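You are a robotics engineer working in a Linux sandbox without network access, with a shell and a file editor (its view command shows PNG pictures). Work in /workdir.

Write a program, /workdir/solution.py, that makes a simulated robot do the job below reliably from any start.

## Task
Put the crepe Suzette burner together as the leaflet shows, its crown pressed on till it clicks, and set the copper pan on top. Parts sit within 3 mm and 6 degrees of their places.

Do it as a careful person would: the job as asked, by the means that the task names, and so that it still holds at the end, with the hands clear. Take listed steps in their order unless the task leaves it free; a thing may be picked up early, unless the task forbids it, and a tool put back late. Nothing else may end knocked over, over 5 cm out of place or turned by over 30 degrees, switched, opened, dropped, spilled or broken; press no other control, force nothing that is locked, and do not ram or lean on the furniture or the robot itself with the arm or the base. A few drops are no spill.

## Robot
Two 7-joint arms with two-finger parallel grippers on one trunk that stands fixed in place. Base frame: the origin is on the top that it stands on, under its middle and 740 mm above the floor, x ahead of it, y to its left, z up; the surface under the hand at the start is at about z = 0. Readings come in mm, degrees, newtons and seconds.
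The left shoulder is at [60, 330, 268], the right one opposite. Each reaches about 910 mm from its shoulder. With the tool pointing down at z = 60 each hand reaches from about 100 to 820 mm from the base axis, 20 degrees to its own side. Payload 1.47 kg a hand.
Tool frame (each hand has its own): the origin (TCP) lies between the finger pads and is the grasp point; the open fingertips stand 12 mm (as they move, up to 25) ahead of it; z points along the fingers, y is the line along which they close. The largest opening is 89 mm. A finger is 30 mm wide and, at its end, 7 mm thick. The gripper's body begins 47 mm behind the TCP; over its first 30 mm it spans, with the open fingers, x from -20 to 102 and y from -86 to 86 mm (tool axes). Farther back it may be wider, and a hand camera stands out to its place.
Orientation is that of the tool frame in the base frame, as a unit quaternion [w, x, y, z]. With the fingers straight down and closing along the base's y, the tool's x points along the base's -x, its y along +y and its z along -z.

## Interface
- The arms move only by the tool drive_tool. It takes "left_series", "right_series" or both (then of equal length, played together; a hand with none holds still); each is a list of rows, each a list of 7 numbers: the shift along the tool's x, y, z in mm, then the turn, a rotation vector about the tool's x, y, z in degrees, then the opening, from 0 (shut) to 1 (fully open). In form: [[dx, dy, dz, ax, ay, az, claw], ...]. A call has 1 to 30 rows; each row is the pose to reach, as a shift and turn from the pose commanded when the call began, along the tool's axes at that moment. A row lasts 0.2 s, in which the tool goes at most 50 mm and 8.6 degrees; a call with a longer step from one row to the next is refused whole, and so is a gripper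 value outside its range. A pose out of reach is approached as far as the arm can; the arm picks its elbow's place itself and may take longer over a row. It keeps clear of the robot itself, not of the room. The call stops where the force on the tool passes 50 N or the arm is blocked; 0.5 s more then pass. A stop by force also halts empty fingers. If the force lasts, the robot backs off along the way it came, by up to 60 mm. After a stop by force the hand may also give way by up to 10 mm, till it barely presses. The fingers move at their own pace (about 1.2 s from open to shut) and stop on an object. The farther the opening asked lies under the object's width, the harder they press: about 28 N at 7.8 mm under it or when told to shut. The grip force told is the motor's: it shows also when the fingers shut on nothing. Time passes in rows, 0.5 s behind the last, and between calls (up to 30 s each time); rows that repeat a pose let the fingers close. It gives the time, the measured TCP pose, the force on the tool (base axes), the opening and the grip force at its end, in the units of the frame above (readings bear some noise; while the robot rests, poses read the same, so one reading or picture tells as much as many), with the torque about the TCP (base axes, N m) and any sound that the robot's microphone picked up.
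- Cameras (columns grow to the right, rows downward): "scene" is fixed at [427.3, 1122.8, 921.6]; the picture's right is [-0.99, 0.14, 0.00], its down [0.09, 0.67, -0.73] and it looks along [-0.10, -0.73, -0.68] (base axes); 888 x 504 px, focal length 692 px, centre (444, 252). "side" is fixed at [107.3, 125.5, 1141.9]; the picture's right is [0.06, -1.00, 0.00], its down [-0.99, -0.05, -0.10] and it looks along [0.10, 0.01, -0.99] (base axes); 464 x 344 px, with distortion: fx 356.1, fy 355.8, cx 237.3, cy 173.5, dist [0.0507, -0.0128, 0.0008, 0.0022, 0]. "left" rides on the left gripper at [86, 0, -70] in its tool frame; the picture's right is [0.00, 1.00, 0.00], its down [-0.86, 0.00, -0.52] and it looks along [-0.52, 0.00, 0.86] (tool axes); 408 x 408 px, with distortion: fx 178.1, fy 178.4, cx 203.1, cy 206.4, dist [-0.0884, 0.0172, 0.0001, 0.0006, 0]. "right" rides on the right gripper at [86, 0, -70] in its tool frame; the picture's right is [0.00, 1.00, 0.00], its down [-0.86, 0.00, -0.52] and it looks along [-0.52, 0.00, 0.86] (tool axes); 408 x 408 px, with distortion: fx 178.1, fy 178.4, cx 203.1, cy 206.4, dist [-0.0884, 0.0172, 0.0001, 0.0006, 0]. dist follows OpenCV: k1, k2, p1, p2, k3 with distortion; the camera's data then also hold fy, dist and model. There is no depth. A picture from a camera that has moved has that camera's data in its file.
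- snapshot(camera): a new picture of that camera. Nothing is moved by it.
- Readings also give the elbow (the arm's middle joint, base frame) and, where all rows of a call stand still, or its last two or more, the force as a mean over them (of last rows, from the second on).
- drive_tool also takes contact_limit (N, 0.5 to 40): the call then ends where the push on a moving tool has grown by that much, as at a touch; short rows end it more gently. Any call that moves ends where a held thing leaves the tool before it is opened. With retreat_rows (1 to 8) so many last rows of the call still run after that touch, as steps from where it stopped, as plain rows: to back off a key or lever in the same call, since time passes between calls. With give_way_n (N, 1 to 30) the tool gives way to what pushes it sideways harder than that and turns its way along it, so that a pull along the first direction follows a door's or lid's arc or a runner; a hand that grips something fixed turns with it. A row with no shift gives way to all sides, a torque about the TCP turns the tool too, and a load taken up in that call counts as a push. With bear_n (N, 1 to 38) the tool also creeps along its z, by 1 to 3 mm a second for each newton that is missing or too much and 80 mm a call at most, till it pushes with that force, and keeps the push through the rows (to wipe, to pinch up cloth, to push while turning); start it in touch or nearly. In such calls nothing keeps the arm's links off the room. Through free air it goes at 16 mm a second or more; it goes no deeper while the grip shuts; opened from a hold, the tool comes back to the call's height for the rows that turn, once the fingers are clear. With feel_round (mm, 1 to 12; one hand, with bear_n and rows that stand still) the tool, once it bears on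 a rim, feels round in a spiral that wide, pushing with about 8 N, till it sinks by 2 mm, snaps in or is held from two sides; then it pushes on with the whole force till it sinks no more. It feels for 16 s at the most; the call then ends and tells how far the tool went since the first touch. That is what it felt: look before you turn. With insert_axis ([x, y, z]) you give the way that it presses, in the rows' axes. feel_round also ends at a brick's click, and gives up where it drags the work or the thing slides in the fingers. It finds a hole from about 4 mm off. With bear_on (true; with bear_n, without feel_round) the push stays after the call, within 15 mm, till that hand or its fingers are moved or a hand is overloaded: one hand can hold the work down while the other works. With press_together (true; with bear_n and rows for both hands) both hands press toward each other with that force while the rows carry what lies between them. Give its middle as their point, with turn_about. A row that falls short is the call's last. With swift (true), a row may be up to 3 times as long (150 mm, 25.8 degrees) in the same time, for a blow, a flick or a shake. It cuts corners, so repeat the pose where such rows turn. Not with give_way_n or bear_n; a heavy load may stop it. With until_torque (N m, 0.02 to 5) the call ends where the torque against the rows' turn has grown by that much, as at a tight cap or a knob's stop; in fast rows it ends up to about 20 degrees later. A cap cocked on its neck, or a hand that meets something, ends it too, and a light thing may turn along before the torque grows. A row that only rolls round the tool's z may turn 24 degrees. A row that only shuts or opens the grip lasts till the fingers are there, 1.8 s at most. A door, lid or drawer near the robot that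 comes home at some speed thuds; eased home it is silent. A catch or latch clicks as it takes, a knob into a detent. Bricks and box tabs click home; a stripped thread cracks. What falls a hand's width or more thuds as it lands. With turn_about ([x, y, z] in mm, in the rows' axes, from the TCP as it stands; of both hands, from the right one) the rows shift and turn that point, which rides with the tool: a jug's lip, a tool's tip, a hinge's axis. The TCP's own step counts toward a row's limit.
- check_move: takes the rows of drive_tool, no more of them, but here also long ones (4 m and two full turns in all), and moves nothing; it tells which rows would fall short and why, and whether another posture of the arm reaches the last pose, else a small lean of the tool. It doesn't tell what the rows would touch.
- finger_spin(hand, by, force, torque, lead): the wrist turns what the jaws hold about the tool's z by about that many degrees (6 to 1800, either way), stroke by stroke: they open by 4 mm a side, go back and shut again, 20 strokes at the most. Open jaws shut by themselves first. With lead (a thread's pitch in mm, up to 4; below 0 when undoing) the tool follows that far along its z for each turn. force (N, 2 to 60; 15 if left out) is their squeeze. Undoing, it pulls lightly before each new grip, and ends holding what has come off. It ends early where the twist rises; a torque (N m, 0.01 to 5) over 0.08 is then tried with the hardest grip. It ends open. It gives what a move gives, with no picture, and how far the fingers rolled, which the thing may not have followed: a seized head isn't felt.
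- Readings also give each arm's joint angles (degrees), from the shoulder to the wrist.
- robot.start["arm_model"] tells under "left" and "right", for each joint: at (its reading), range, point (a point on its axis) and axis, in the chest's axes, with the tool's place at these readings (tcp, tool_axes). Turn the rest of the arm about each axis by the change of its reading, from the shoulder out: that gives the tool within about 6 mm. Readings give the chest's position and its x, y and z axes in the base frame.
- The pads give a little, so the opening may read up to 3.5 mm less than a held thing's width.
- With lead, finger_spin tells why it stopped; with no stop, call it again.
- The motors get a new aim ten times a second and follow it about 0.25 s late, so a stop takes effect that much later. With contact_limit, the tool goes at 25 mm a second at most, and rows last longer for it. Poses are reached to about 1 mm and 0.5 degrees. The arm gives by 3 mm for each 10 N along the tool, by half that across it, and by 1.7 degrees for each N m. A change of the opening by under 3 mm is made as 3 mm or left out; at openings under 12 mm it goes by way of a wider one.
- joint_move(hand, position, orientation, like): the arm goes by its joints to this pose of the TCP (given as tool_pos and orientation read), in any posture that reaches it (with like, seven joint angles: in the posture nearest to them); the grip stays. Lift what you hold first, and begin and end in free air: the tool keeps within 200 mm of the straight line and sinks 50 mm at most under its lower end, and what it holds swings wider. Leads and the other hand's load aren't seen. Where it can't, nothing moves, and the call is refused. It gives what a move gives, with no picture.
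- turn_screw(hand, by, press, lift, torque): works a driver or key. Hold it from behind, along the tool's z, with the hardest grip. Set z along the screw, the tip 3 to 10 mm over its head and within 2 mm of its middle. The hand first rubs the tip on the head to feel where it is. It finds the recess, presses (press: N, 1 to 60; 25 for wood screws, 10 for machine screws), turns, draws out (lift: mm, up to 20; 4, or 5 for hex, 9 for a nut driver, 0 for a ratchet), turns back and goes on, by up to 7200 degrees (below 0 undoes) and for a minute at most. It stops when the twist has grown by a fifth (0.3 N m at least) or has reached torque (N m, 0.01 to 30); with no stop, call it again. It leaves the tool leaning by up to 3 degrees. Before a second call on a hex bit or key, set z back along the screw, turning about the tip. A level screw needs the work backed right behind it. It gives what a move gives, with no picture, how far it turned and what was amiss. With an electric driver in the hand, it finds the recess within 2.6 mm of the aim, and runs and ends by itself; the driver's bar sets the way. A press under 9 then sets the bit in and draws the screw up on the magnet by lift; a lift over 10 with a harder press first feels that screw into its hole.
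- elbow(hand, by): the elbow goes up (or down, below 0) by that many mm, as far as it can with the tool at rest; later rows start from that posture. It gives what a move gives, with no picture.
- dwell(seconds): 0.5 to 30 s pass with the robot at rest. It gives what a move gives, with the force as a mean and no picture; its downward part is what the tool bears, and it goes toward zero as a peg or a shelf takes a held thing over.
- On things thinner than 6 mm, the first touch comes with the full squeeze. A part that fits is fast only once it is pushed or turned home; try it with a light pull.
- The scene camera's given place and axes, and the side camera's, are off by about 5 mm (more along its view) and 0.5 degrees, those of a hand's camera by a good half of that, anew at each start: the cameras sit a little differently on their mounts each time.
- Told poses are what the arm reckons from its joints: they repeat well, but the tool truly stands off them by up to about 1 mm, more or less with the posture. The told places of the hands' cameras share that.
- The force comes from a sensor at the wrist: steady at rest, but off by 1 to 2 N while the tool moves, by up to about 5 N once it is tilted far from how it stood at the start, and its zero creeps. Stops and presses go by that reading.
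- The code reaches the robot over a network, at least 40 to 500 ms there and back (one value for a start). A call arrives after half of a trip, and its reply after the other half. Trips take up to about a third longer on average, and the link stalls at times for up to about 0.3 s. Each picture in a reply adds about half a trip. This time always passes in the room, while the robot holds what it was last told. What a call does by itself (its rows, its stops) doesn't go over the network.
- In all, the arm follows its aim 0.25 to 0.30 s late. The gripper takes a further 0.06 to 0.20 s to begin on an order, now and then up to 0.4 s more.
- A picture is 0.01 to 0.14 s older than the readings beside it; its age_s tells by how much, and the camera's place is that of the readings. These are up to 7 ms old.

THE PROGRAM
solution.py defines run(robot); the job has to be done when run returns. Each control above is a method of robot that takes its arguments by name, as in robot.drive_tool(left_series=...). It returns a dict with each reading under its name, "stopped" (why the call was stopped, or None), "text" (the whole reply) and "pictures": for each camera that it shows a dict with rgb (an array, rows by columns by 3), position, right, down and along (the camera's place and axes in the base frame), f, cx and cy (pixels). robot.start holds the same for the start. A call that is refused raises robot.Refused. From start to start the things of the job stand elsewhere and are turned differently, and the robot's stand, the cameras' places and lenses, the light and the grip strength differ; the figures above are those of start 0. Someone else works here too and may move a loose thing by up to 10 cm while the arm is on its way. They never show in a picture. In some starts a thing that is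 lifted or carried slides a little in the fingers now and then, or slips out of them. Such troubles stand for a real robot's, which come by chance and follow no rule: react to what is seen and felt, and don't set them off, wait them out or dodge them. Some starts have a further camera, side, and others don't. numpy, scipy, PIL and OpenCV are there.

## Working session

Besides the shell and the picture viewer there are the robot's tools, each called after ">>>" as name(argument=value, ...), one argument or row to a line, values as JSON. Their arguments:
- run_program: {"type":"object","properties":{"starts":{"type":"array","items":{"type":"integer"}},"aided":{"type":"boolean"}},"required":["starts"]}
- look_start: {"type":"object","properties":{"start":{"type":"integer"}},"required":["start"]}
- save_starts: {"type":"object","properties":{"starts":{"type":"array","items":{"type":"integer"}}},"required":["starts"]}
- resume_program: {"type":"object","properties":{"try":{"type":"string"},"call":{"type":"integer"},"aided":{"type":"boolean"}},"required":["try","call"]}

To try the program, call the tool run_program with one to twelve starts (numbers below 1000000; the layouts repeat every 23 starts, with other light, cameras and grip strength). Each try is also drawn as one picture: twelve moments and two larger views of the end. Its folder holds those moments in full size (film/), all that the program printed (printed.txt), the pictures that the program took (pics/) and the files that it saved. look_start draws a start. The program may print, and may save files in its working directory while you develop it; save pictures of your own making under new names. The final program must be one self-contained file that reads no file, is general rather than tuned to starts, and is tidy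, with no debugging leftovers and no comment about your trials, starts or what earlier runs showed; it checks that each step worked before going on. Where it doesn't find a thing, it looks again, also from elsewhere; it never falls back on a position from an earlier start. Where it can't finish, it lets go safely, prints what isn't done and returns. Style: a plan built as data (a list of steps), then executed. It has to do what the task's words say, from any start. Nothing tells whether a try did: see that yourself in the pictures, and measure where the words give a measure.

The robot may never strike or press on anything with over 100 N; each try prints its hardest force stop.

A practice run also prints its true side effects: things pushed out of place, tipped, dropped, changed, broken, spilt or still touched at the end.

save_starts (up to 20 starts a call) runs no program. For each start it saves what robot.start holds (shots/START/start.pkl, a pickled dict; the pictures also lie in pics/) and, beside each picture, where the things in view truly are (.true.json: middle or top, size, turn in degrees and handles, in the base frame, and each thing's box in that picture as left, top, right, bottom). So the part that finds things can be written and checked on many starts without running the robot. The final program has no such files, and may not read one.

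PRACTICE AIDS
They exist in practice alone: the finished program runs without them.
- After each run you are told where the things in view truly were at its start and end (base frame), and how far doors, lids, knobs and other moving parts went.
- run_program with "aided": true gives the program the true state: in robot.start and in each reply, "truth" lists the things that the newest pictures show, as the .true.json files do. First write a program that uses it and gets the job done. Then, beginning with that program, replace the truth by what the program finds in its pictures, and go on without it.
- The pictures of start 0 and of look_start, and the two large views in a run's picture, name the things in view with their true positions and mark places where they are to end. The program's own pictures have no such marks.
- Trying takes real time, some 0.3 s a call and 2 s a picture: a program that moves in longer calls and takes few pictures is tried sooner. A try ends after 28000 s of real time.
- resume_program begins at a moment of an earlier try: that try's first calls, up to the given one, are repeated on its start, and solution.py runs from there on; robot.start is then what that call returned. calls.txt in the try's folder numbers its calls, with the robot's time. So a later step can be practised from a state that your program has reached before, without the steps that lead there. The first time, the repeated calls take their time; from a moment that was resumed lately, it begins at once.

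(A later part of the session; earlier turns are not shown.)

```bash
cd /workdir; cat src/e_reach.py src/f_hand.py src/h_hold.py
```

```text
# ----------------------------------------------------------------------------
# Choosing how an arm takes a part and sets it down
# ----------------------------------------------------------------------------

@dataclass
class Stance:
    cost: float
    tool: np.ndarray    # the tool's pose at the foot of an upright stroke
    joints: np.ndarray  # the posture at its top


def crowding(clearance):
    return np.where(clearance < 3, np.inf, (np.maximum(22 - clearance, 0) / 8) ** 2)


def stance(arm, tool, rise, balls, room, limit=np.inf, like=None):
    """The best way to work an upright stroke that ends at this pose, if one costs less than limit."""
    options = arm.postures(tool)
    costs = arm.strain(options)
    if like is not None:
        wrist_flips = options[:, 5] * like[5] < 0
        costs = costs + effort(options - like) / 60 + 5 * wrist_flips
    order = np.argsort(costs)[:120:3]
    order = order[costs[order] < limit]
    if not len(order):
        return None
    costs = costs[order] + crowding(arm.clearance(options[order], balls, room))
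    if costs.min() >= limit:
        return None
    stroke = [options[order[costs.argmin()]]]
    for height in np.linspace(0, rise, 4)[1:]:
        joints = arm.nearest(shift(z=height) @ tool, stroke[-1])
        if joints is None or abs(joints - stroke[-1]).max() > 28:
            return None
        stroke.append(joints)
    stroke = np.array(stroke)
    along = arm.strain(stroke) + crowding(arm.clearance(stroke, balls, room))
    cost = costs.min() + along.max() - along[0]
    return Stance(cost, tool, stroke[-1]) if cost < limit else None


def best_stance(arm, tools, rise, balls, room, limit=np.inf, like=None):
    best = None
    for tool in tools if limit > 0 else ():
        best = stance(arm, tool, rise, balls, room, best.cost if best else limit, like) or best
    return best


def turns_of(shape, pose):
    """All the poses that come to the same for this shape."""
    return [pose @ turn(Z, yaw) for yaw in np.arange(0, 360, shape.period or 15)]


# ----------------------------------------------------------------------------
# The hands
# ----------------------------------------------------------------------------

class Trouble(Exception):
    """Something did not go as it should have."""


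class Lost(Trouble):
    """A thing is not where it was thought to be."""

    def __init__(self, thing):
        super().__init__(f"the {thing.shape.name} is not where it was")
        self.thing = thing


class Thing:
    """A shape that stands on the table or rides on a bearer: another thing or a hand."""

    def __init__(self, shape, pose, bearer=None):
        self.shape, self.bearer = shape, bearer
        self.pose = pose
        self.fitted = False

    @property
    def pose(self):
        return self.bearer.pose @ self.local if self.bearer else self.local

    @pose.setter
    def pose(self, pose):
        self.local = inverse(self.bearer.pose) @ pose if self.bearer else pose

    def ride_on(self, bearer):
        pose, self.bearer = self.pose, bearer
        self.pose = pose


class Hand:
    """One arm with its gripper, as the robot's controls move it."""

    def __init__(self, robot, name):
        self.robot, self.name = robot, name
        self.arm = Arm(name, robot.start)
        self.mount = None
        self.load, self.load_gap = None, 0.0
        self.opening = FULL_GAP
        self.free_height = 0.0   # the height at which it last left the free air
        self.heard = ""
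        self.play = np.eye(4)
        self.read(robot.start)

    @property
    def pose(self):
        return self.reading @ self.play

    def read(self, reply):
        w, *vector = reply[f"{self.name}_orientation"]
        self.reading = frame(reply[f"{self.name}_tool_pos"], Rotation.from_quat([*vector, w]).as_matrix())
        self.joints = np.array(reply[f"{self.name}_joint angles"])
        self.gap = reply[f"{self.name}_finger_gap"]
        self.heard += reply.get("heard") or ""

    def follow_camera(self, picture):
        """Reckon the tool's pose from its camera's, which takes in the joints' play."""
        self.play = inverse(self.reading) @ camera_pose(picture) @ inverse(CAMERA)

    def command(self, control, **arguments):
        """Call one of the robot's controls. Gives the reason why it was stopped, if it was."""
        reply = control(**arguments)
        self.read(reply)
        if self.load and (self.gap < self.load_gap / 2 or "left the tool" in (reply["stopped"] or "")):
            thing, self.load = self.load, None
            thing.ride_on(None)
            raise Lost(thing)
        return reply["stopped"]

    def balls(self):
        """Balls in the tool frame that cover the gripper and its load."""
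        if not self.load:
            return gripper_balls(self.gap)
        points = carry(self.load.local, self.load.shape.edges[:, :3])
        points = points[np.unique(points // 20, axis=0, return_index=True)[1]]
        return np.vstack([gripper_balls(self.gap), np.c_[points, np.full(len(points), 3)]])

    def glide(self, target, pace=20.0, **options):
        """Move the tool straight to a pose, by `pace` mm a row."""
        twist = to_twist(inverse(self.pose) @ target)
        count = int(np.clip(np.ceil(max(length(twist[:3]) / pace, length(twist[3:]) / 5)), 1, 29))
        rows = [[*(twist * min(row / count, 1)).tolist(), self.opening / FULL_GAP] for row in range(1, count + 2)]
        self.command(self.robot.drive_tool, **{f"{self.name}_series": rows}, **options)

    def rise(self, height):
        self.glide(shift(z=height) @ self.pose, 12 if self.load else 20)

    def withdraw(self):
        """Go straight back up into the free air."""
        if self.pose[Z, 3] < self.free_height - 5:
            self.rise(self.free_height - self.pose[Z, 3])

    def grip(self, opening):
        self.opening = opening
        self.glide(self.pose)

    def swing(self, goal):
        """Go straight through joint space to a posture, in legs that the controller accepts."""
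        poses = self.arm.tool(np.linspace(self.joints, goal, 21))
        places = poses[:, :3, 3]
        bow = length(places - np.linspace(places[0], places[-1], 21)).max()
        if bow < 100 and places[:, Z].min() > places[[0, -1], Z].min() - 30:
            *vector, w = Rotation.from_matrix(poses[-1, :3, :3]).as_quat().tolist()
            try:
                stopped = self.command(self.robot.joint_move, hand=self.name, position=places[-1].tolist(),
                                       orientation=[w, *vector], like=goal.tolist())
            except self.robot.Refused as refusal:
                if abs(goal - self.joints).max() < 15:
                    raise Trouble(f"the {self.name} arm cannot go on: {refusal}") from None
            else:
                if stopped:
                    raise Trouble(f"the {self.name} arm was stopped: {stopped}")
                return
        self.swing((self.joints + goal) / 2)
        self.swing(goal)


# ----------------------------------------------------------------------------
# Handling a part
# ----------------------------------------------------------------------------

HIGH = 110.0        # a hand comes to a part from this far above
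LIFT = 28.0         # and lifts it this high before it carries it off
CLOSE_LOOK = 45.0   # the last look at a part is taken from this far above its grasp
TOUCH = 8.0         # N, the push that counts as a touch
HOME = 5.0          # a part that stops no higher than this over its place has gone in
MOST_SWING = 15.0   # a part that has turned further in the fingers is set down and taken anew
# Spreads of a held part (y between the fingers, z downwards): as it was, sunk, slid and swung, prying them apart.
FAST, SUNK = (0.03, 0.3, 0.03, 0.5, 0.04, 0.5), (0.4, 0.3, 4, 0.5, 1, 0.5)
SWUNG, PRYING = (4.5, 0.3, 4.5, 0.5, 6, 0.5), (2, 1, 2, 4, 3, 2)
NUDGES = [(0, 0.9), (0, -0.9), (1.5, 0), (-1.5, 0), (3, 0), (-3, 0), (0, 1.8), (0, -1.8), (4.5, 0), (-4.5, 0)]


@dataclass
class Hold:
    """One hand's dealings with one part, from taking it to letting it go."""

    cell: Cell
    hand: Hand
    part: Thing
    grasp: Grasp
    take: Stance
    put: Stance
    cost: float

    @classmethod
    def easiest(cls, cell, parts, places, hover, failed, most):
        """The hand, part and grasp that make for the easiest reach at both ends, if there are any."""
        best = None
        for part, hand in product(parts, cell.hands):
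            room = cell.room(hand, part, close=True)
            for grasp in sorted(part.shape.grasps, key=lambda grasp: grasp.cost):
                cost = grasp.cost + 2 * (hand.mount is None) + sum(
                    3 + 5 * (earlier.grasp is grasp) for earlier in failed if earlier.hand is hand)
                limit = (best.cost if best else most) - cost
                take = best_stance(hand.arm, [pose @ grasp.tool for pose in turns_of(part.shape, part.pose)],
                                   HIGH, grasp.balls(grasp.opening), room, limit)
                put = take and best_stance(hand.arm, [pose @ grasp.tool for pose in places],
                                           hover, grasp.balls(grasp.release), room, limit - take.cost, take.joints)
                if put:
                    best = cls(cell, hand, part, grasp, take, put, cost + take.cost + put.cost)
        return best

    @property
    def goal(self):
        return self.put.tool @ inverse(self.grasp.tool)

    def seize(self):
        """Go to the part, look at it twice on the way down, and shut the fingers on it."""
        cell, hand, part, grasp = self.cell, self.hand, self.part, self.grasp
        if hand.mount is None:
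            cell.calibrate(hand)
        if not part.shape.period:
            part.pose = self.take.tool @ inverse(grasp.tool)
        cell.make_way(hand, [self.take, self.put])
        hand.grip(grasp.opening)
        cell.travel(hand, self.take.joints)
        views = [cell.look(hand.name)]
        cell.measure(part.bearer or part, views, level(4, 3))
        cell.check_around(part, views[0])
        back = shift(z=-grasp.inset)
        if not grasp.inset:
            back = frame(CLOSE_LOOK * (part.pose @ grasp.tool)[Z, :3] * (1, 0, 1))
        hand.glide(part.pose @ grasp.tool @ back, contact_limit=TOUCH)
        views.append(cell.look(hand.name))
        cell.measure(part, views[1:], level(1.5, 1.5))
        cell.measure(part, views, level(1, 1))
        hand.glide(part.pose @ grasp.tool, contact_limit=TOUCH)
        if length((hand.pose - part.pose @ grasp.tool)[:3, 3]) < 4:
            hand.grip(0)
            if abs(hand.gap - grasp.width) < 3.5:
                return
            hand.grip(grasp.opening)
        hand.glide(hand.pose @ back)
        raise Trouble(f"the fingers have missed the {part.shape.name}")

    def slide(self, offset):
        """Draw the part along the table, let it go and see where it has come to."""
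        hand, part = self.hand, self.part
        held = inverse(hand.pose) @ part.pose
        hand.glide(frame(offset) @ hand.pose, pace=2)
        hand.grip(self.grasp.opening)
        part.pose = hand.pose @ held
        hand.withdraw()
        self.cell.measure(part, [self.cell.look(hand.name)], level(6, 4))

    def take_up(self):
        hand, part = self.hand, self.part
        self.seize()
        part.ride_on(hand)
        part.local[Y, 3] = inverse(self.grasp.tool)[Y, 3]
        hand.load, hand.load_gap = part, hand.gap
        self.look()
        hand.rise(LIFT)
        self.look()

    def look(self):
        """Take a view, and see from it how the part lies in the fingers: it may have swung or slid."""
        hand, part = self.hand, self.part
        view = self.cell.look(hand.name)
        pivot = hand.pose @ shift(z=finger_reach(hand.gap) - 10) @ turn(Y, heading(-hand.pose[Z, [Z, X]]))

        def match(spread, sunk=0):
            pose = frame(sunk * pivot[:3, Z]) @ part.pose
            return fit(part.shape, pose, [view], spread, self.cell.screens(part), pivot)

        fits = [match(FAST), match(SUNK), max(match(SWUNG, sunk) for sunk in (0, 9, 18)), match(PRYING)]
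        if max(fits).score > SURE:
            part.pose = plainest(fits).pose
        elif fits[0].extent > 100:
            raise Trouble(f"it does not show how the {part.shape.name} lies in the fingers")
        return view

    def set_down(self, place, hover, poise):
        """Carry the part over a place, line it up and lower it. Tells whether it went home."""
        cell, hand, part, grasp = self.cell, self.hand, self.part, self.grasp
        put = best_stance(hand.arm, [pose @ inverse(part.local) for pose in turns_of(part.shape, place.pose)], hover,
                          grasp.balls(grasp.release), cell.room(hand, close=True), 2 * FAIR_COST, hand.joints)
        if put is None:
            raise Trouble(f"the {hand.name} hand cannot reach the place")
        held, turned = part.local, turn(Z, yaw_of(inverse(place.pose) @ put.tool @ part.local))

        def aim(height, nudge=(0, 0)):
            return shift(z=height) @ place.pose @ shift(*nudge) @ turned @ inverse(part.local)

        def look(spread):
            view = self.look()
            if length(to_twist(inverse(held) @ part.local)[3:]) > MOST_SWING:
                raise Trouble(f"the {part.shape.name} has swung round in the fingers")
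            if place.bearer:
                cell.measure(place.bearer, [view], spread)

        cell.make_way(hand, [put])
        cell.convey(hand, put.joints)
        look(level(3, 2))
        for _ in range(3):
            hand.glide(aim(poise), contact_limit=TOUCH)
            look(level(1, 0.7))
            if length(to_twist(inverse(hand.pose) @ aim(poise))) < 1.5:
                break
        lowest, middle, nudges = np.inf, np.zeros(2), []
        nudge = middle
        while True:
            hand.glide(aim(-6, nudge), pace=3, contact_limit=TOUCH)
            self.look()
            height = part.pose[Z, 3] - place.pose[Z, 3]
            if height < lowest - 3:
                lowest, middle, nudges = height, nudge, list(NUDGES)
            if height < HOME or height > poise - 2 or not nudges:
                return height < HOME
            nudge = middle + nudges.pop(0)
            hand.glide(aim(height + 4, nudge), pace=3)

    def lower(self):
        """Bring the part straight down till it rests on something."""
        hand = self.hand
        height = carry(self.part.pose, self.part.shape.edges[:, :3])[:, Z].min()
        hand.glide(shift(z=-height - 6) @ hand.pose, pace=5, contact_limit=TOUCH)

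    def let_go(self, bearer):
        hand, grasp = self.hand, self.grasp
        self.part.ride_on(bearer)
        hand.load = None
        hand.grip(grasp.release)
        if grasp.inset:
            hand.glide(hand.pose @ shift(z=-grasp.inset))
```

```bash
cd /workdir; cat src/g_cell.py
```

```text
# ----------------------------------------------------------------------------
# The work cell: what stands where, and how the arms get about and look around in it
# ----------------------------------------------------------------------------

LOOSE_THINGS = Block(shift(), 85, half_x=3000, half_y=3000)  # the layer in which anything may stand
RESTS = np.array([(azimuth, back, 0, elbow, 0, 180 - back - elbow, 0)
                  for azimuth in (-55, -30, -80, 0, -105, 15, 35)
                  for back, elbow in ((-45, 135), (-20, 115), (-20, 135), (-5, 95), (-5, 125), (10, 70))], float)
ARM_MARGIN = 10.0             # added where the arms come near each other
FAIR_COST = 25.0
LIKELY = 0.38                 # the least likeness on a chart
TUMBLED = (3, 3, 3, 7, 7, 5)  # the spread of a first guess at how a fallen part lies
ASKEW = [(3, 3, 4, 4, 4, 4), (9, 9, 12, 9, 9, 9)]  # spreads of a part that may not have gone into its place


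def level(place, turning, height=0.5):
    """The spread of a thing that stands on a level surface."""
    return np.array([place, place, height, 0.1, 0.1, turning])


class Cell:
    def __init__(self, robot):
        self.robot = robot
        self.hands = [Hand(robot, name) for name in ("left", "right")]
        self.things = []
        self.doubted = set()

    def thing(self, shape):
        return next(thing for thing in self.things if thing.shape is shape)

    def other(self, hand):
        return self.hands[hand is self.hands[0]]

    def riders(self, thing):
        return [rider for rider in self.things if rider.bearer is thing]

    def neighbours(self, thing):
        return [near for near in self.things if near is not thing and near.bearer is not thing]

    # Moving

    def room(self, hand, without=None, close=False):
        """The blocks that a hand has to keep off, but for the other arm's moving links."""
        other = self.other(hand).arm
        blocks = POLE + other.column + [other.shoulder_room, FENCE]
        for thing in self.things:
            if thing is not without and thing is not hand.load:
                known = close and BASE in (thing.shape, getattr(thing.bearer, "shape", None))
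                blocks += [block.placed(thing.pose, 4 if known else 1) for block in thing.shape.bulk]
        return blocks

    def free_places(self, part, attitude):
        """Poses in which a part may be set aside on the table, where both hands reach it."""
        blocks = self.room(self.hands[0], part) + self.hands[0].arm.column
        spots = np.array([(x, y, 10) for x in range(200, 561, 30) for y in range(-300, 301, 30)])
        gaps = np.min([block.distance(spots) for block in blocks], 0)
        merits = np.minimum(gaps, 120) - 0.15 * length(spots - (320, 0, 10))
        poses = [upright(*spot[:2], 0, yaw) @ attitude
                 for spot in spots[np.argsort(-merits)[:9:3]] for yaw in range(0, 360, 30)]
        return [pose for pose in poses
                if min(block.distance(carry(pose, part.shape.edges[::5, :3])).min() for block in blocks) > 15]

    def handle_room(self, shape, pose):
        """How far the end of a part's handle keeps from the robot's stand and from the leaflet, on its way down."""
        leaflet = self.thing(LEAFLET)
        blocks = POLE + [block for hand in self.hands for block in hand.arm.column]
        blocks += [block.placed(leaflet.pose) for block in LEAFLET.bulk if block.least < 0]
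        end = carry(pose, shape.edges[shape.edges[:, X] > 110, :3])
        return min(block.distance(np.vstack([end, end + (0, 0, 45)])).min() for block in blocks)

    @staticmethod
    def arm_blocks(hand, joints):
        centres, radii = hand.arm.balls(joints, gripper_balls(FULL_GAP))
        return [Block(shift(*centre) @ shift(z=-radius), 2 * radius, radius)
                for centre, radius in zip(centres, radii + ARM_MARGIN) if radius > 15 + ARM_MARGIN]

    def air(self, hand):
        """The blocks that bound the free air in which an arm travels."""
        other = self.other(hand)
        return self.room(hand) + [LOOSE_THINGS] + self.arm_blocks(other, other.joints)

    def travel(self, hand, joints):
        """Take an arm through free air to a posture."""
        hand.withdraw()
        path = hand.arm.path(hand.joints, joints, hand.balls(), self.air(hand))
        if path is None:
            raise Trouble(f"there is no way through for the {hand.name} arm")
        hand.free_height = 0.0
        for posture in path[1:]:
            hand.swing(posture)
        hand.free_height = hand.pose[Z, 3]

    def convey(self, hand, joints):
        """Take an arm with its load to a posture, as low over the table as the things on it allow."""
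        arm, balls, air = hand.arm, hand.balls(), self.air(hand)
        room = [block for block in air if block is not LOOSE_THINGS]
        if arm.clearance(hand.joints, balls, room) < 5:
            hand.withdraw()
        raised = arm.nearest(shift(z=max(hand.free_height - hand.pose[Z, 3], 0)) @ hand.pose, hand.joints)
        guide = raised is not None and arm.path(raised, joints, balls, air)
        path = guide and arm.low_path([hand.joints, *guide], balls, room)
        if not path:
            self.travel(hand, joints)
            return
        hand.free_height = max(hand.free_height, arm.tool(joints)[Z, 3])
        for posture in path[1:]:
            hand.swing(posture)
        hand.free_height = hand.pose[Z, 3]

    def rest(self, hand, passing):
        """Where an arm may stay folded up, clear of these postures of the other; None if it does already."""
        rests, balls = np.vstack([hand.joints, RESTS]), gripper_balls(FULL_GAP)
        spare = hand.arm.clearance(rests, balls, self.room(hand) + [LOOSE_THINGS])
        spare = np.where(spare > 7, np.minimum(spare + 25, 60), -np.inf)
        for joints in passing:
            spare = np.minimum(spare, hand.arm.clearance(rests, balls, self.arm_blocks(self.other(hand), joints)))
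        spare[0] += 5 if length(RESTS - hand.joints).min() < 20 else -np.inf
        best = np.argmax(spare - 0.2 * np.arange(len(rests)))
        return rests[best] if best else None

    def make_way(self, hand, stances=()):
        """Fold the other arm up, so that this one can take these stances."""
        other = self.other(hand)
        if not hand.load:
            hand.withdraw()
        other.withdraw()
        stops = [hand.joints] + [found.joints for found in stances]
        rest = self.rest(other, [joints for a, b in zip(stops, stops[1:]) for joints in passage(a, b, 25)[1:]])
        if rest is None:
            return
        if (other.arm.clearance(rest, other.balls(), self.arm_blocks(hand, hand.joints)) < 20
                or other.arm.path(other.joints, rest, other.balls(), self.air(other)) is None):
            own = self.rest(hand, np.linspace(other.joints, rest, 6))
            if own is not None:
                self.travel(hand, own)
        self.travel(other, rest)

    def outlook(self, hand, tools, limit=FAIR_COST):
        """The best stance in free air among these poses of the tool, if there is any."""
        return best_stance(hand.arm, tools, 0, hand.balls(), self.air(hand), limit, hand.joints)

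    def look_from(self, hand, joints):
        """The view of a hand's camera in this posture, or None if the arm cannot get there."""
        try:
            self.travel(hand, joints)
        except Lost:
            raise
        except Trouble:
            return None
        return self.look(hand.name)

    def look_over(self, hand, place, heights):
        """Views of a place by a hand's camera, from as many sides as there are heights."""
        def outlook(above, aside):
            tools = [above @ shift(aside) @ turn(Y, tilt) @ FINGERS_DOWN for tilt in (0, 15, -15)]
            return self.outlook(hand, tools, 12)

        self.make_way(hand)
        yaws = []
        for height in heights:
            for aside in (0.2 * height, -0.5 * height):
                options = {yaw: outlook(upright(*place[:2], height, yaw), aside) for yaw in range(0, 360, 20)}
                if any(options.values()):
                    break
            merits = {yaw: abs(wrap(np.subtract(yaws, yaw))).min(initial=120) / 12 - found.cost
                      for yaw, found in options.items() if found}
            for yaw in sorted(merits, key=merits.get, reverse=True)[:3]:
                view = self.look_from(hand, options[yaw].joints)
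                if view:
                    yaws.append(yaw)
                    yield view
                    break

    # Looking

    def view(self, camera, picture):
        balls = [block.balls() for block in POLE + self.hands[0].arm.column + self.hands[1].arm.column]
        carrier = None
        for hand in self.hands:
            covering = np.column_stack(hand.arm.balls(hand.joints, gripper_balls(hand.gap)))
            balls.append(covering[:LOWER_BALLS.start] if hand.name == camera else covering)
            carrier = hand if hand.name == camera else carrier
        if carrier is None:
            return View(picture, np.eye(4), np.vstack(balls))
        carrier.follow_camera(picture)
        mount = np.eye(4) if carrier.mount is None else carrier.mount
        return View(picture, mount, np.vstack(balls), carrier.pose, carrier.gap)

    def look(self, camera):
        return self.view(camera, self.robot.snapshot(camera=camera)["pictures"][camera])

    def screens(self, thing):
        """What stands near enough to hide a thing, apart from its riders."""
        return [(near.pose, near.shape.solid) for near in self.neighbours(thing)
                if length((near.pose - thing.pose)[:3, 3]) < 220]

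    def whole(self, thing):
        """The shape of a thing with all that rides on it."""
        riders = [(rider.shape, rider.local) for rider in self.riders(thing)]
        return joined([(thing.shape, np.eye(4))] + riders) if riders else thing.shape

    def match(self, thing, views, spread, pose=None):
        """Fit a thing, with its riders, to these views, from its own pose or from another."""
        pose = thing.pose if pose is None else pose
        attitude = thing.shape.attitude(pose)
        stand = pose @ inverse(attitude)
        if thing.shape.propped(pose) and not thing.bearer:
            spread = np.maximum(spread, (1, 1, 1, 1.5, 1.5, 1.5))
        elif not thing.bearer:
            stand = upright(*stand[:2, 3], 0, yaw_of(stand))
        spread = np.multiply(spread, (1, 1, 1, 1, 1, bool(thing.shape.period) or attitude is not UPRIGHT))
        return fit(self.whole(thing), stand @ attitude, views, spread, self.screens(thing), stand)

    def measure(self, thing, views, spread):
        """Correct a thing's pose by these views."""
        found = self.match(thing, views, spread)
        if found.score < SURE:
            raise Lost(thing)
        thing.pose = found.pose

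    def seating(self, part, views):
        """Fit a part that rides on another: where it is thought to sit, unless it clearly lies askew."""
        askew = max(self.match(part, views, spread) for spread in ASKEW)
        return plainest([self.match(part, views, level(1, 1)), askew], 0.15)

    def check_around(self, thing, view):
        """Make sure that the neighbours of a thing have not been moved."""
        for near in self.things:
            if (not near.bearer and near.shape is not LEAFLET and near not in self.doubted
                    and near not in (thing, thing.bearer) and length((near.pose - thing.pose)[:2, 3]) < 260):
                found = self.match(near, [view], level(4, 4))
                if found.score < SURE / 2 and found.extent > 80:
                    self.doubted.add(near)
                    raise Lost(near)

    def confirm(self, thing, views, spread, pose):
        """Fit a thing from a first guess at its pose, which cannot tell where a guard has its window."""
        found = self.match(thing, views, spread, pose)
        if GUARD in [part.shape for part in [thing] + self.riders(thing)]:
            found = self.match(thing, views, spread,
                               best_turn(self.whole(thing), found.pose, views, self.screens(thing)))
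        return found

    def pick_out(self, thing, chart, allowed):
        """Fits of a thing at its likeliest places on a chart, where nothing else stands."""
        points = np.dstack([chart.places, np.full(allowed.shape, 1.0)])
        for block in POLE[:1] + [hand.arm.column[0] for hand in self.hands] + [
                replace(block, bore=0).placed(near.pose) for near in self.neighbours(thing)
                for block in near.shape.bulk]:
            allowed = allowed & (np.maximum(block.distance(points), block.least) > 7)
        for pose, likeness in chart.candidates(thing.shape, allowed, 6):
            if likeness > LIKELY:
                pose = min(turns_of(thing.shape, pose), key=lambda turned: abs(yaw_of(inverse(thing.pose) @ turned)))
                yield self.confirm(thing, chart.views, level(3, 4), pose)

    def inspect(self, thing):
        """Look at a thing from close by, to tell which way round it and its riders stand. Gives the views."""
        place = thing.pose[:3, 3]
        height = max([140] + [carry(near.pose, near.shape.edges[:, :3])[:, Z].max() + 56
                              for near in self.things if length(near.pose[:2, 3] - place[:2]) < 70])
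        for hand in sorted(self.hands, key=lambda hand: abs(length(place[:2] - hand.arm.shoulder[:2]) - 380)):
            if hand.mount is None:
                self.calibrate(hand)
            views = list(self.look_over(hand, place, [height] * 3))
            if views:
                break
        else:
            raise Trouble(f"no hand can look at the {thing.shape.name}")
        self.measure(thing, views, level(4, 4))
        for part in [thing] + self.riders(thing):
            if part.shape.lookalikes and not part.fitted:
                part.pose = max(self.match(part, views, level(1, 1), part.pose @ twin)
                                for twin in [np.eye(4), *part.shape.lookalikes]).pose
        return views

    def sweep(self, azimuths):
        """Views of the whole table: from the fixed cameras and from each hand at these bearings."""
        views = []
        for hand in self.hands:
            self.make_way(hand)
            for azimuth in azimuths:
                foot = shift(*hand.arm.shoulder[:2])
                found = self.outlook(hand, [
                    foot @ turn(Z, -hand.arm.side * (azimuth + more)) @ upright(reach, 0, 330) @ turn(Y, -8)
                    @ turn(Z, 180) @ FINGERS_DOWN for more, reach in ((0, 330), (0, 260), (-15, 260), (15, 260))])
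                views.append(found and self.look_from(hand, found.joints))
        self.make_way(self.hands[0])
        views += [self.look(camera) for camera in self.robot.start["pictures"] if camera in ("scene", "side")]
        return [view for view in views if view]

    def table_chart(self, views):
        chart = Chart(views, (-300, -950), (950, 950), 2.5)
        return chart, between(chart.places[..., X], -150, 800) & (abs(chart.places[..., Y]) < 800)

    def find_again(self, thing):
        """Find a thing that has gone from its place, and which way round it stands."""
        bearer, local = thing.bearer, thing.local
        if bearer:
            thing.ride_on(None)
            try:
                self.search(bearer)
                views = self.inspect(bearer)
            finally:
                thing.bearer, thing.local = bearer, local
            found = self.seating(thing, views)
            if found.score > SURE:
                thing.pose = found.pose
                return
            thing.ride_on(None)
            thing.fitted = False
        self.search(thing)
        if thing.shape in (GUARD, RACK, SUPPORT):
            self.inspect(thing)

    def search(self, thing):
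        """Look for a thing around its last place first, then all over the table."""
        found = clearest(self.sightings(thing, thing.pose))
        if found.score < CLEAR:
            afar = clearest(self.pick_out(thing, *self.table_chart(self.sweep((95, 50, 0, -45)))))
            if afar.score > PLAUSIBLE:
                found = max(found, clearest(self.sightings(thing, afar.pose)))
        if found.score < SURE:
            raise Trouble(f"the {thing.shape.name} is nowhere to be seen")
        thing.pose = found.pose

    def sightings(self, thing, pose):
        """Look around a pose, and give fits of a thing there: as it would stand, then as it might have fallen."""
        place = pose[:2, 3]
        for hand in sorted(self.hands, key=lambda hand: (not hand.load, length(hand.pose[:2, 3] - place))):
            views = []
            for view in self.look_over(hand, place, (240, 240, 300)):
                views.append(view)
                if len(views) > 1:
                    chart = Chart(views, place - 330, place + 330)
                    yield from self.pick_out(thing, chart, length(chart.places - place) < 170)
                    yield self.match(thing, views, level(3, 3), pose)
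            if len(views) > 1 and thing.shape not in (BASE, RACK):
                relief = chart.relief(self.neighbours(thing))
                for offset in sorted(product((0, 100, -100), repeat=2), key=length):
                    yield max(self.confirm(thing, views, TUMBLED, guess)
                              for guess in chart.tumbled(thing.shape, relief, place + offset, 6))

    def calibrate(self, hand):
        """Find out how a hand's camera sits on it, by looking at one thing from several sides."""
        def awkwardness(thing):
            distance = length(thing.pose[:2, 3] - hand.arm.shoulder[:2])
            return abs(distance - 340) - 130 * (thing.shape is BASE)

        standing = [thing for thing in self.things if thing.shape in (BASE, GUARD, RACK, CROWN, REGULATOR)]
        for thing in sorted((thing for thing in standing if not thing.bearer), key=awkwardness):
            views, poses = [], []
            lowest = 135 + 50 * any(rider.shape is GUARD for rider in self.riders(thing))
            for view in self.look_over(hand, thing.pose[:3, 3], np.add(lowest, (80, 0, 0, 80, 0))):
                seen = self.match(thing, [view], (5, 5, 4, 0.5, 0.5, 3))
                if seen.score < SURE:
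                    raise Lost(thing)
                views.append(view)
                poses.append(seen.pose)
            if len(views) > 3:
                mount, pose, score = mounting(self.whole(thing), views, poses, self.screens(thing))
                if score < SURE:
                    raise Lost(thing)
                hand.mount, thing.pose = mount, pose
                return
        raise Trouble(f"the {hand.name} hand cannot look at anything from enough sides")
```

```bash
cd /workdir; cat src/i_plan.py
```

```text
# ----------------------------------------------------------------------------
# The steps of the job. Each can be begun again from wherever a trouble left it.
# ----------------------------------------------------------------------------

ATTEMPTS = 7
TOLERANCE, TURN_TOLERANCE = 2.7, 5.0
REGULATOR_SEAT, PAN_SEAT = upright(0, 0, 65, -90), shift(z=112)
HANDLE_ROOM = 25.0
CLICK = "snap"


class Step:
    def put_aside(self, cell):
        """Set down safely whatever the step has in hand."""


class FindLeaflet(Step):
    """The leaflet and the wall behind it bound the space that the arms may use."""

    title = "find the leaflet"

    def do(self, cell):
        views = [cell.view(*shown) for shown in cell.robot.start["pictures"].items()]
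        for nod in (20, -40, 20, None):
            chart = Chart(views, (-300, -1000), (1200, 1000), 6.0)
            allowed = between(length(chart.places), 300, 950) & (chart.places[..., X] > 0)
            pose, likeness = chart.candidates(LEAFLET, allowed, 1)[0]
            if likeness > 0.6:
                cell.things.append(Thing(LEAFLET, fit(LEAFLET, pose, views, level(5, 2, 2)).pose))
                return
            if nod:
                for hand in cell.hands:
                    hand.glide(hand.pose @ turn(Y, nod), contact_limit=TOUCH)
                views += [cell.look(hand.name) for hand in cell.hands]
        raise Trouble("the leaflet is nowhere to be seen")


class FindParts(Step):
    title = "find the parts"

    def __init__(self):
        self.missing = [BASE, PAN, GUARD, RACK, CROWN, WICK, REGULATOR, CUP]
        self.bearings = cycle([(80, 15, -50), (110, 50, -20), (95, 30, -5)])
        self.views = []

    def do(self, cell):
        self.views += cell.sweep(next(self.bearings))
        chart, allowed = cell.table_chart(self.views)
        for shape in list(self.missing):
            found = clearest(cell.pick_out(Thing(shape, UPRIGHT), chart, allowed), PLAUSIBLE)
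            if found.score > PLAUSIBLE:
                cell.things.append(Thing(shape, found.pose))
                self.missing.remove(shape)
        if self.missing:
            raise Trouble(f"the {self.missing[0].name} is nowhere to be seen")
        self.views.clear()
        rack = cell.thing(RACK)
        cell.things += [Thing(SUPPORT, rack.pose @ slot @ shift(2.5), rack) for slot in SLOTS]


@dataclass
class Inspect(Step):
    title: str
    shape: Shape

    def do(self, cell):
        cell.inspect(cell.thing(self.shape))


@dataclass
class Fitting(Step):
    """Take a part, set it in its place on the burner and see that it sits there."""

    title: str
    shape: Shape
    seat: np.ndarray  # its pose on the base
    mate: Shape       # the part that it has to fit
    hover: float      # it is brought to this height above its seat
    poise: float      # and lined up at this one

    def __post_init__(self):
        self.hold = self.aside = None
        self.failed = []

    def middle(self, cell):
        """The base's pose, shifted under the part's mate, wherever that has come to sit."""
        base, mate = cell.thing(BASE), cell.thing(self.mate)
        return upright(*mate.pose[:2, 3], base.pose[Z, 3], yaw_of((mate if self.mate.period else base).pose))

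    def place(self, cell):
        return Thing(self.shape, self.middle(cell) @ self.seat, cell.thing(BASE))

    def choices(self, cell):
        """Lists of the poses in which the part may end, the better list first."""
        return [turns_of(self.shape, self.place(cell).pose)]

    def do(self, cell):
        try:
            if not self.hold or not self.hold.part.fitted:
                self.bring(cell)
            self.check(cell)
        except Lost as lost:
            if self.hold and lost.thing is self.hold.part and not lost.thing.bearer:
                self.guess_fall(cell, lost.thing)
            raise
        except Trouble:
            self.failed += [self.hold] if self.hold else []
            self.put_aside(cell)
            raise

    def guess_fall(self, cell, part):
        """A part that has slipped out right over its old place or its new one is first looked for there."""
        for place in (self.aside, self.place(cell)):
            if place.bearer and length((part.pose - place.pose)[:2, 3]) < 15:
                part.ride_on(place.bearer)
                part.pose, part.fitted = place.pose, place is not self.aside

    def fetch(self, cell):
        """Take the part up. If no hand can bring it to its place in one go, it is first set aside."""
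        for _ in range(3):
            parts = [self.hold.part] if self.hold else [
                thing for thing in cell.things if thing.shape is self.shape and not thing.fitted]
            for places in self.choices(cell):
                hold = Hold.easiest(cell, parts, places, self.hover, self.failed, FAIR_COST)
                if hold:
                    self.hold, self.seat = hold, inverse(self.middle(cell)) @ hold.goal
                    if not self.aside or not (hold.part.bearer or self.shape.propped(hold.part.pose)):
                        self.aside = Thing(self.shape, hold.part.pose, hold.part.bearer)
                    hold.take_up()
                    return
            for attitude in (UPRIGHT, self.shape.attitude(parts[0].pose)):
                hold = hold or Hold.easiest(
                    cell, parts, cell.free_places(parts[0], attitude), HIGH, self.failed, 3 * FAIR_COST)
            if not hold:
                break
            self.hold, self.aside = hold, Thing(self.shape, hold.goal)
            hold.take_up()
            self.put_aside(cell)
            self.failed = []
        raise Trouble(f"no hand can bring the {self.shape.name} to its place")

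    def bring(self, cell):
        if not self.hold or not self.hold.hand.load:
            self.fetch(cell)
        self.hold.hand.heard = ""
        if not self.hold.set_down(self.place(cell), self.hover, self.poise):
            raise Trouble(f"the {self.shape.name} does not go in")
        self.hold.let_go(cell.thing(BASE))
        self.hold.part.pose, self.hold.part.fitted = self.place(cell).pose, True

    def check(self, cell):
        hand, part, base = self.hold.hand, self.hold.part, cell.thing(BASE)
        if hand.pose[Z, 3] < hand.free_height - CLOSE_LOOK:
            hand.rise(CLOSE_LOOK)
            views = [cell.look(hand.name)]
            hand.rise(self.hover - 10)
            views.append(cell.look(hand.name))
        else:
            views = list(cell.look_over(hand, base.pose[:3, 3], (210, 210)))
        cell.measure(base, views, level(1, 0.7))
        found = cell.seating(part, views)
        off = inverse(self.place(cell).pose) @ found.pose
        if found.score < SURE:
            raise Lost(part)
        part.pose = found.pose
        if (length(off[:2, 3]) > TOLERANCE or off[Z, 3] > HOME or lean_of(off) > TURN_TOLERANCE
                or self.shape.period and abs(yaw_of(off)) > TURN_TOLERANCE):
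            part.fitted = False
            raise Trouble(f"the {self.shape.name} does not sit right")

    def put_aside(self, cell):
        if self.hold and self.hold.hand.load:
            try:
                self.hold.set_down(self.aside, HIGH, 25)
            except Lost:
                raise
            except Trouble:
                self.hold.lower()
            self.hold.let_go(self.aside.bearer)
            self.hold.hand.withdraw()


class PanFitting(Fitting):
    def choices(self, cell):
        """The handle points as in the leaflet if there is room for it, else any way in which there is."""
        poses = [self.middle(cell) @ turn(Z, yaw) @ PAN_SEAT for yaw in range(0, 360, 20)]
        as_shown = [poses[:1]] if cell.handle_room(PAN, poses[0]) > HANDLE_ROOM - 5 else []
        return as_shown + [[pose for pose in poses if cell.handle_room(PAN, pose) > 45]]


class MakeRoom(Step):
    """Slide the base a little by its ring, if a handle would otherwise meet the robot or the leaflet."""

    title = "make room for the handles"

    def __init__(self):
        self.leeway = 42.0

    def do(self, cell):
        base = cell.thing(BASE)
        slide = self.best_slide(cell, base)
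        hold = slide.any() and Hold.easiest(cell, [base], [base.pose], CLOSE_LOOK, [], 2 * FAIR_COST)
        if hold:
            hold.seize()
            self.leeway -= length(slide)
            hold.slide(slide)
            self.do(cell)

    def best_slide(self, cell, base):
        blocks = POLE + [block for hand in cell.hands for block in hand.arm.column]
        blocks += [block.placed(near.pose) for near in cell.neighbours(base) for block in near.shape.bulk]

        def drawback(slide):
            pose = frame(slide) @ base.pose
            gap = min(block.distance(carry(pose, circle(90, 10)[:, :3])).min() for block in blocks)
            return (2 * length(slide) + slide.any() * (max(50 - gap, 0) + 1000 * (gap < 8))
                    + 500 * (cell.handle_room(REGULATOR, pose @ REGULATOR_SEAT) < HANDLE_ROOM)
                    + 130 * (cell.handle_room(PAN, pose @ PAN_SEAT) < HANDLE_ROOM))

        return min([np.zeros(3)] + [spin(Z, bearing) @ (distance, 0, 0) for bearing in range(0, 360, 20)
                                    for distance in np.arange(12, self.leeway, 7)], key=drawback)


class PressCrown(Step):
    """Push on the crown with the fingertips, one to each side of the stem, unless it has clicked."""

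    title = "press the crown on till it clicks"
    gap = 26.0

    def do(self, cell):
        crown = cell.thing(CROWN)
        if not any(CLICK in hand.heard for hand in cell.hands):
            self.press(cell, crown)
        crown.local[Z, 3] = 50

    def press(self, cell, crown):
        on_top = pinches(shift(z=14), self.gap, self.gap, [0])[0].tool
        options = [(best_stance(hand.arm, [pose @ on_top for pose in turns_of(CROWN, crown.pose)], 70,
                                gripper_balls(self.gap), cell.room(hand, crown, close=True), like=hand.joints), hand)
                   for hand in cell.hands if hand.mount is not None]
        found, hand = min(options, key=lambda option: option[0].cost if option[0] else np.inf)
        if not found:
            raise Trouble("no hand can reach the crown")
        crown.pose = found.tool @ inverse(on_top)
        cell.make_way(hand, [found])
        hand.grip(self.gap)
        cell.travel(hand, found.joints)
        cell.measure(crown.bearer, [cell.look(hand.name)], level(3, 2))
        hand.glide(shift(z=4) @ crown.pose @ on_top, contact_limit=TOUCH)
        for push in (20, 38):
            hand.glide(shift(z=-18) @ crown.pose @ on_top, pace=1, contact_limit=push)
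            hand.glide(shift(z=4) @ crown.pose @ on_top)
            if CLICK in hand.heard:
                return
        raise Trouble("the crown has not clicked")


class StandBack(Step):
    title = "take the hands away"

    def do(self, cell):
        for hand in cell.hands:
            cell.make_way(hand)


def build_plan():
    """The job, in the order of the leaflet's drawings."""
    return [
        FindLeaflet(),
        FindParts(),
        Fitting("set the fuel cup in the base's ring", CUP, shift(z=24), BASE, hover=80, poise=16),
        Fitting("put the wick block in the cup", WICK, shift(z=28), CUP, hover=70, poise=38),
        Fitting("set the crown over the stem", CROWN, shift(z=52), WICK, hover=60, poise=36),
        PressCrown(),
        MakeRoom(),
        Fitting("lay the regulator on the crown", REGULATOR, REGULATOR_SEAT, WICK, hover=50, poise=26),
        Inspect("see where the wind guard has its window", GUARD),
        Fitting("set the wind guard over them", GUARD, shift(z=16), BASE, hover=95, poise=62),
        Inspect("see which way the pan supports face", RACK),
        *[Fitting(f"set pan support {number} in its notch", SUPPORT, turn(Z, notch) @ shift(58.5, 0, 70), GUARD,
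                  hover=60, poise=37) for number, notch in enumerate(NOTCHES, 1)],
        PanFitting("set the pan on top", PAN, PAN_SEAT, BASE, hover=48, poise=15),
        StandBack(),
    ]


def carry_out(step, cell):
    """Do a step. After a trouble, look for whatever has gone astray and begin it again."""
    astray = None
    for _ in range(ATTEMPTS):
        try:
            if astray:
                cell.find_again(astray)
                astray = None
            step.do(cell)
            return True
        except Trouble as trouble:
            print(f"{step.title}: {trouble}")
            astray = trouble.thing if isinstance(trouble, Lost) else astray
    return False


def run(robot):
    cell, plan = Cell(robot), build_plan()
    for index, step in enumerate(plan):
        if not carry_out(step, cell):
            for wind_up in (step.put_aside, StandBack().do):
                with suppress(Trouble):
                    wind_up(cell)
            print("Not done:", "; ".join(left.title for left in plan[index:]))
            return
    print("The burner is put together and the pan is on top.")
```

```bash
cd /workdir; cat fp.py; cat build.sh; cat devhook.py; cat ff.sh; cat mot.sh; ls runs | tail -30
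```

```text
exec(open('dev.py').read())
import re
runs=[d[5:] for d in sorted(glob.glob('runs/02[0-9]_*')) if os.path.exists(d+'/v14.pkl')][int(sys.argv[1])::2]
res=[]
for run in runs:
    L=open(f'runs/{run}/log.txt').read(); m=re.search(r'fit base v(\[[\d, ]+\])',L)
    if not m: continue
    ns=eval(m[1]); R=[replay(run,n) for n in ns]; c=R[-1][0]; V=[v for _,v in R]
    s=int(run.split('start')[1]); T={S:P for t in truth(s%23) for S,P in [truth_pose(t)] if S}
    T.update({S:P for v in V for t in v.p['truth'] or [] for S,P in [truth_pose(t)] if S})
    chart,allowed=c.table_chart(V)
    c.things=[Thing(S,T[S]) for S in (LEAFLET,BASE,PAN,GUARD,RACK) if S in T]
    for S in (CROWN,WICK,REGULATOR,CUP):
        th=Thing(S,np.eye(4)); A=allowed
        points=np.dstack([chart.places,np.full(allowed.shape,1.0)])
        for block in POLE[:1]+[h.arm.column[0] for h in c.hands]+[replace(b,bore=0).placed(n.pose) for n in c.things for b in n.shape.bulk]: A=A&(np.maximum(block.distance(points),block.least)>7)
        row=[]
        for pose,l in chart.candidates(S,A,5):
            f=c.match(th,V,level(3,4),pose); row.append((length(f.pose[:2,3]-T[S][:2,3])<14,l,f.score,f.extent))
        res.append((run,S.name,row)); c.things.append(Thing(S,T[S]))
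    pickle.dump(res,open(f'/tmp/fp{sys.argv[1]}.pkl','wb'))
#!/bin/bash
cd /workdir
if [ "$1" = final ]; then cat src/*.py > solution.py; else cat src/*.py devtruth.py devhook.py $2 > solution.py; fi
python -c "exec(open('solution.py').read().replace(\"open('log.txt','w')\",'None'))" && wc -l solution.py

import pickle,time,traceback
np.set_printoptions(suppress=True,linewidth=200,precision=1)
_L=open('log.txt','w'); _S=dict(n=0,truth=[],t=0,cell=None,views={})
def log(*a): print(f"{_S['t']:.0f}",*[np.round(x,2).tolist() if isinstance(x,(np.ndarray,float)) else x for x in a],file=_L,flush=True)
_print=print
def print(*a,**k):
    if 'file' not in k: log('PRINT',*a); a=(' '.join(map(str,a))[:130],)
    _print(*a,**k)
def _true(shape,pose):
    c=[]
    for t in _S['truth']:
        try: S,P=truth_pose(t)
        except Exception: continue
        if S and S.name==shape.name: c.append((length(P[:2,3]-pose[:2,3]),P,t))
    if not c: return ''
    _,P,t=min(c,key=lambda k:k[0]); z=t['foot_top_z'][0]
    return f"err[{pose[0,3]-P[0,3]:.1f} {pose[1,3]-P[1,3]:.1f} z{pose[2,3]:.1f}/{z} y{float(wrap(yaw_of(pose)-yaw_of(P),shape.period)) if shape.period else 0:.1f} t{lean_of(pose):.1f}/{t['tilt']}]"
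_fit=fit
def fit(shape,pose,views,spread,screens=(),pivot=None,hunt=True):
    t=time.time(); f=_fit(shape,pose,views,spread,screens,pivot,hunt)
    log(f"  fit {shape.name.split()[-1]} v{[getattr(v,'n','s') for v in views]} s{f.score:.2f} e{f.extent:.0f} d{to_twist(inverse(pose)@f.pose).round(1).tolist()}",_true(shape,f.pose),f'{time.time()-t:.1f}s')
    return f
_mounting=mounting
def mounting(*a):
    r=_mounting(*a); log('  mount',to_twist(r[0]),'score',r[2],_true(a[0],r[1])); return r
_cand=Chart.candidates
def _c(self,shape,allowed,count):
    r=_cand(self,shape,allowed,count); log(f'  cand {shape.name.split()[-1]} l{r[0][1]:.2f}',r[0][0][:2,3],_true(shape,r[0][0])); return r
Chart.candidates=_c
_view=Cell.view
def _v(self,camera,picture):
    v=_view(self,camera,picture); _S['n']+=1; v.n=_S['n']
    h=[h for h in self.hands if h.name==camera]
    pickle.dump(dict(picture,camera=camera,tool=v.tool,gap=h[0].gap if h else 89,mount=inverse(v.told)@v.pose,arms=[(k.joints,k.gap) for k in self.hands],truth=_S.get('last'),
        things=[(t.shape.name,t.pose,'hand' if isinstance(t.bearer,Hand) else t.bearer and t.bearer.shape.name) for t in self.things]),open(f'v{v.n}.pkl','wb'))
    return v
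Cell.view=_v
_easiest=Hold.easiest.__func__
def _ea(cls,*a):
    c=_easiest(cls,*a)
    if not c: log('--- no choice'); return c
    log('--- choice',c.hand.name,'cost',c.cost,'grasp',[id(g) for g in c.part.shape.grasps].index(id(c.grasp)),'tilt',180-lean_of(c.grasp.tool)); return c
Hold.easiest=classmethod(_ea)
_co=carry_out
def carry_out(step,cell):
    log('=====',step.title); r=_co(step,cell)
    if isinstance(step,Fitting) and r: log('DONE',step.shape.name.split()[-1],to_twist(inverse(step.seat)@step.hold.part.local).round(1),_true(step.shape,step.hold.part.pose),step.hold.hand.heard)
    return r
_plain=plainest
def plainest(fits,*a):
    f=_plain(fits,*a)
    if len(fits)>1: log('  plain',[k is f for k in fits].index(True))
    return f
_lk=Hold.look
def _l(self,*a):
    v=_lk(self,*a); log('  held z',self.part.pose[2,3],'off',to_twist(self.part.local@self.grasp.tool).round(1)); return v
Hold.look=_l
class _R:
    def __init__(s,r): s.r=r; s.Refused=r.Refused; s.start=r.start; s.take(r.start)
    def take(s,r):
        _S['t']=r.get('time') or _S['t']
        if r.get('truth') and r.get('pictures'):
            _S['last']=r['truth']; names={t['name'] for t in r['truth']}
            _S['truth']=[t for t in _S['truth'] if t['name'] not in names]+list(r['truth'])
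    def __getattr__(s,n):
        def f(**k):
            h=k.get('hand') or [q[:-7] for q in list(k)+['right_series'] if q.endswith('_series')][0]
            try: r=getattr(s.r,n)(**k)
            except s.Refused as e: log('REFUSED',n,h,np.round(k.get('like',[])),str(e)[:200]); raise
            s.take(r)
            if n!='snapshot': log(n[:5],h[:1],np.round(r[h+'_tool_pos'],1),'F',np.round(r[h+'_force']),'gap',r[h+'_finger_gap'],*(['q',np.round(r[h+'_joint angles']).astype(int),'dq',abs(np.subtract(r[h+'_joint angles'],k['like'])).max()] if n=='joint_move' else []),'STOP '+r['stopped'][:60] if r['stopped'] else '','HEARD '+str(r['heard']) if r.get('heard') else '')
            return r
        return f
_run=run
def run(robot):
    try: _run(_R(robot))
    except Exception: log(traceback.format_exc()); _print(traceback.format_exc()[-300:])
f () 
{ 
    awk "/$2/{f=1} f" runs/$1/log.txt | sed -E 's/ [0-9.]+s$//; s/-0\.0/0/g; s/\.0([], ])/\1/g; s/, /,/g; s/  +/ /g; s/ d\[[^]]*\]//' | awk '/ fit /{ s=$5; if (last==$3 $4) { if (s>bs) {bs=s; best=$0}; n++; next}; if (best) print best, "x" n; last=$3 $4; bs=s; best=$0; n=1; next} !/ fit / && !/plain|cand/{ if (best) print best, "x" n; best=""; last=""; print}'
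}
#!/bin/bash
cd /workdir; export OMP_NUM_THREADS=1 OPENBLAS_NUM_THREADS=1; rm -f /tmp/fail_*; (python mot.py 0 $1 > o0.txt 2>&1 & python mot.py 1 $1 > o1.txt 2>&1; wait); cat o0.txt o1.txt | sort -n
022_start9
023_start10
023_start11
023_start13
023_start15
023_start16
023_start17
023_start18
023_start19
023_start20
023_start21
023_start22
023_start4
024_start18
025_start15
025_start16
025_start17
025_start19
025_start20
025_start21
025_start22
025_start4
026_start25
026_start27
026_start28
026_start30
026_start32
026_start33
026_start34
026_start40
```

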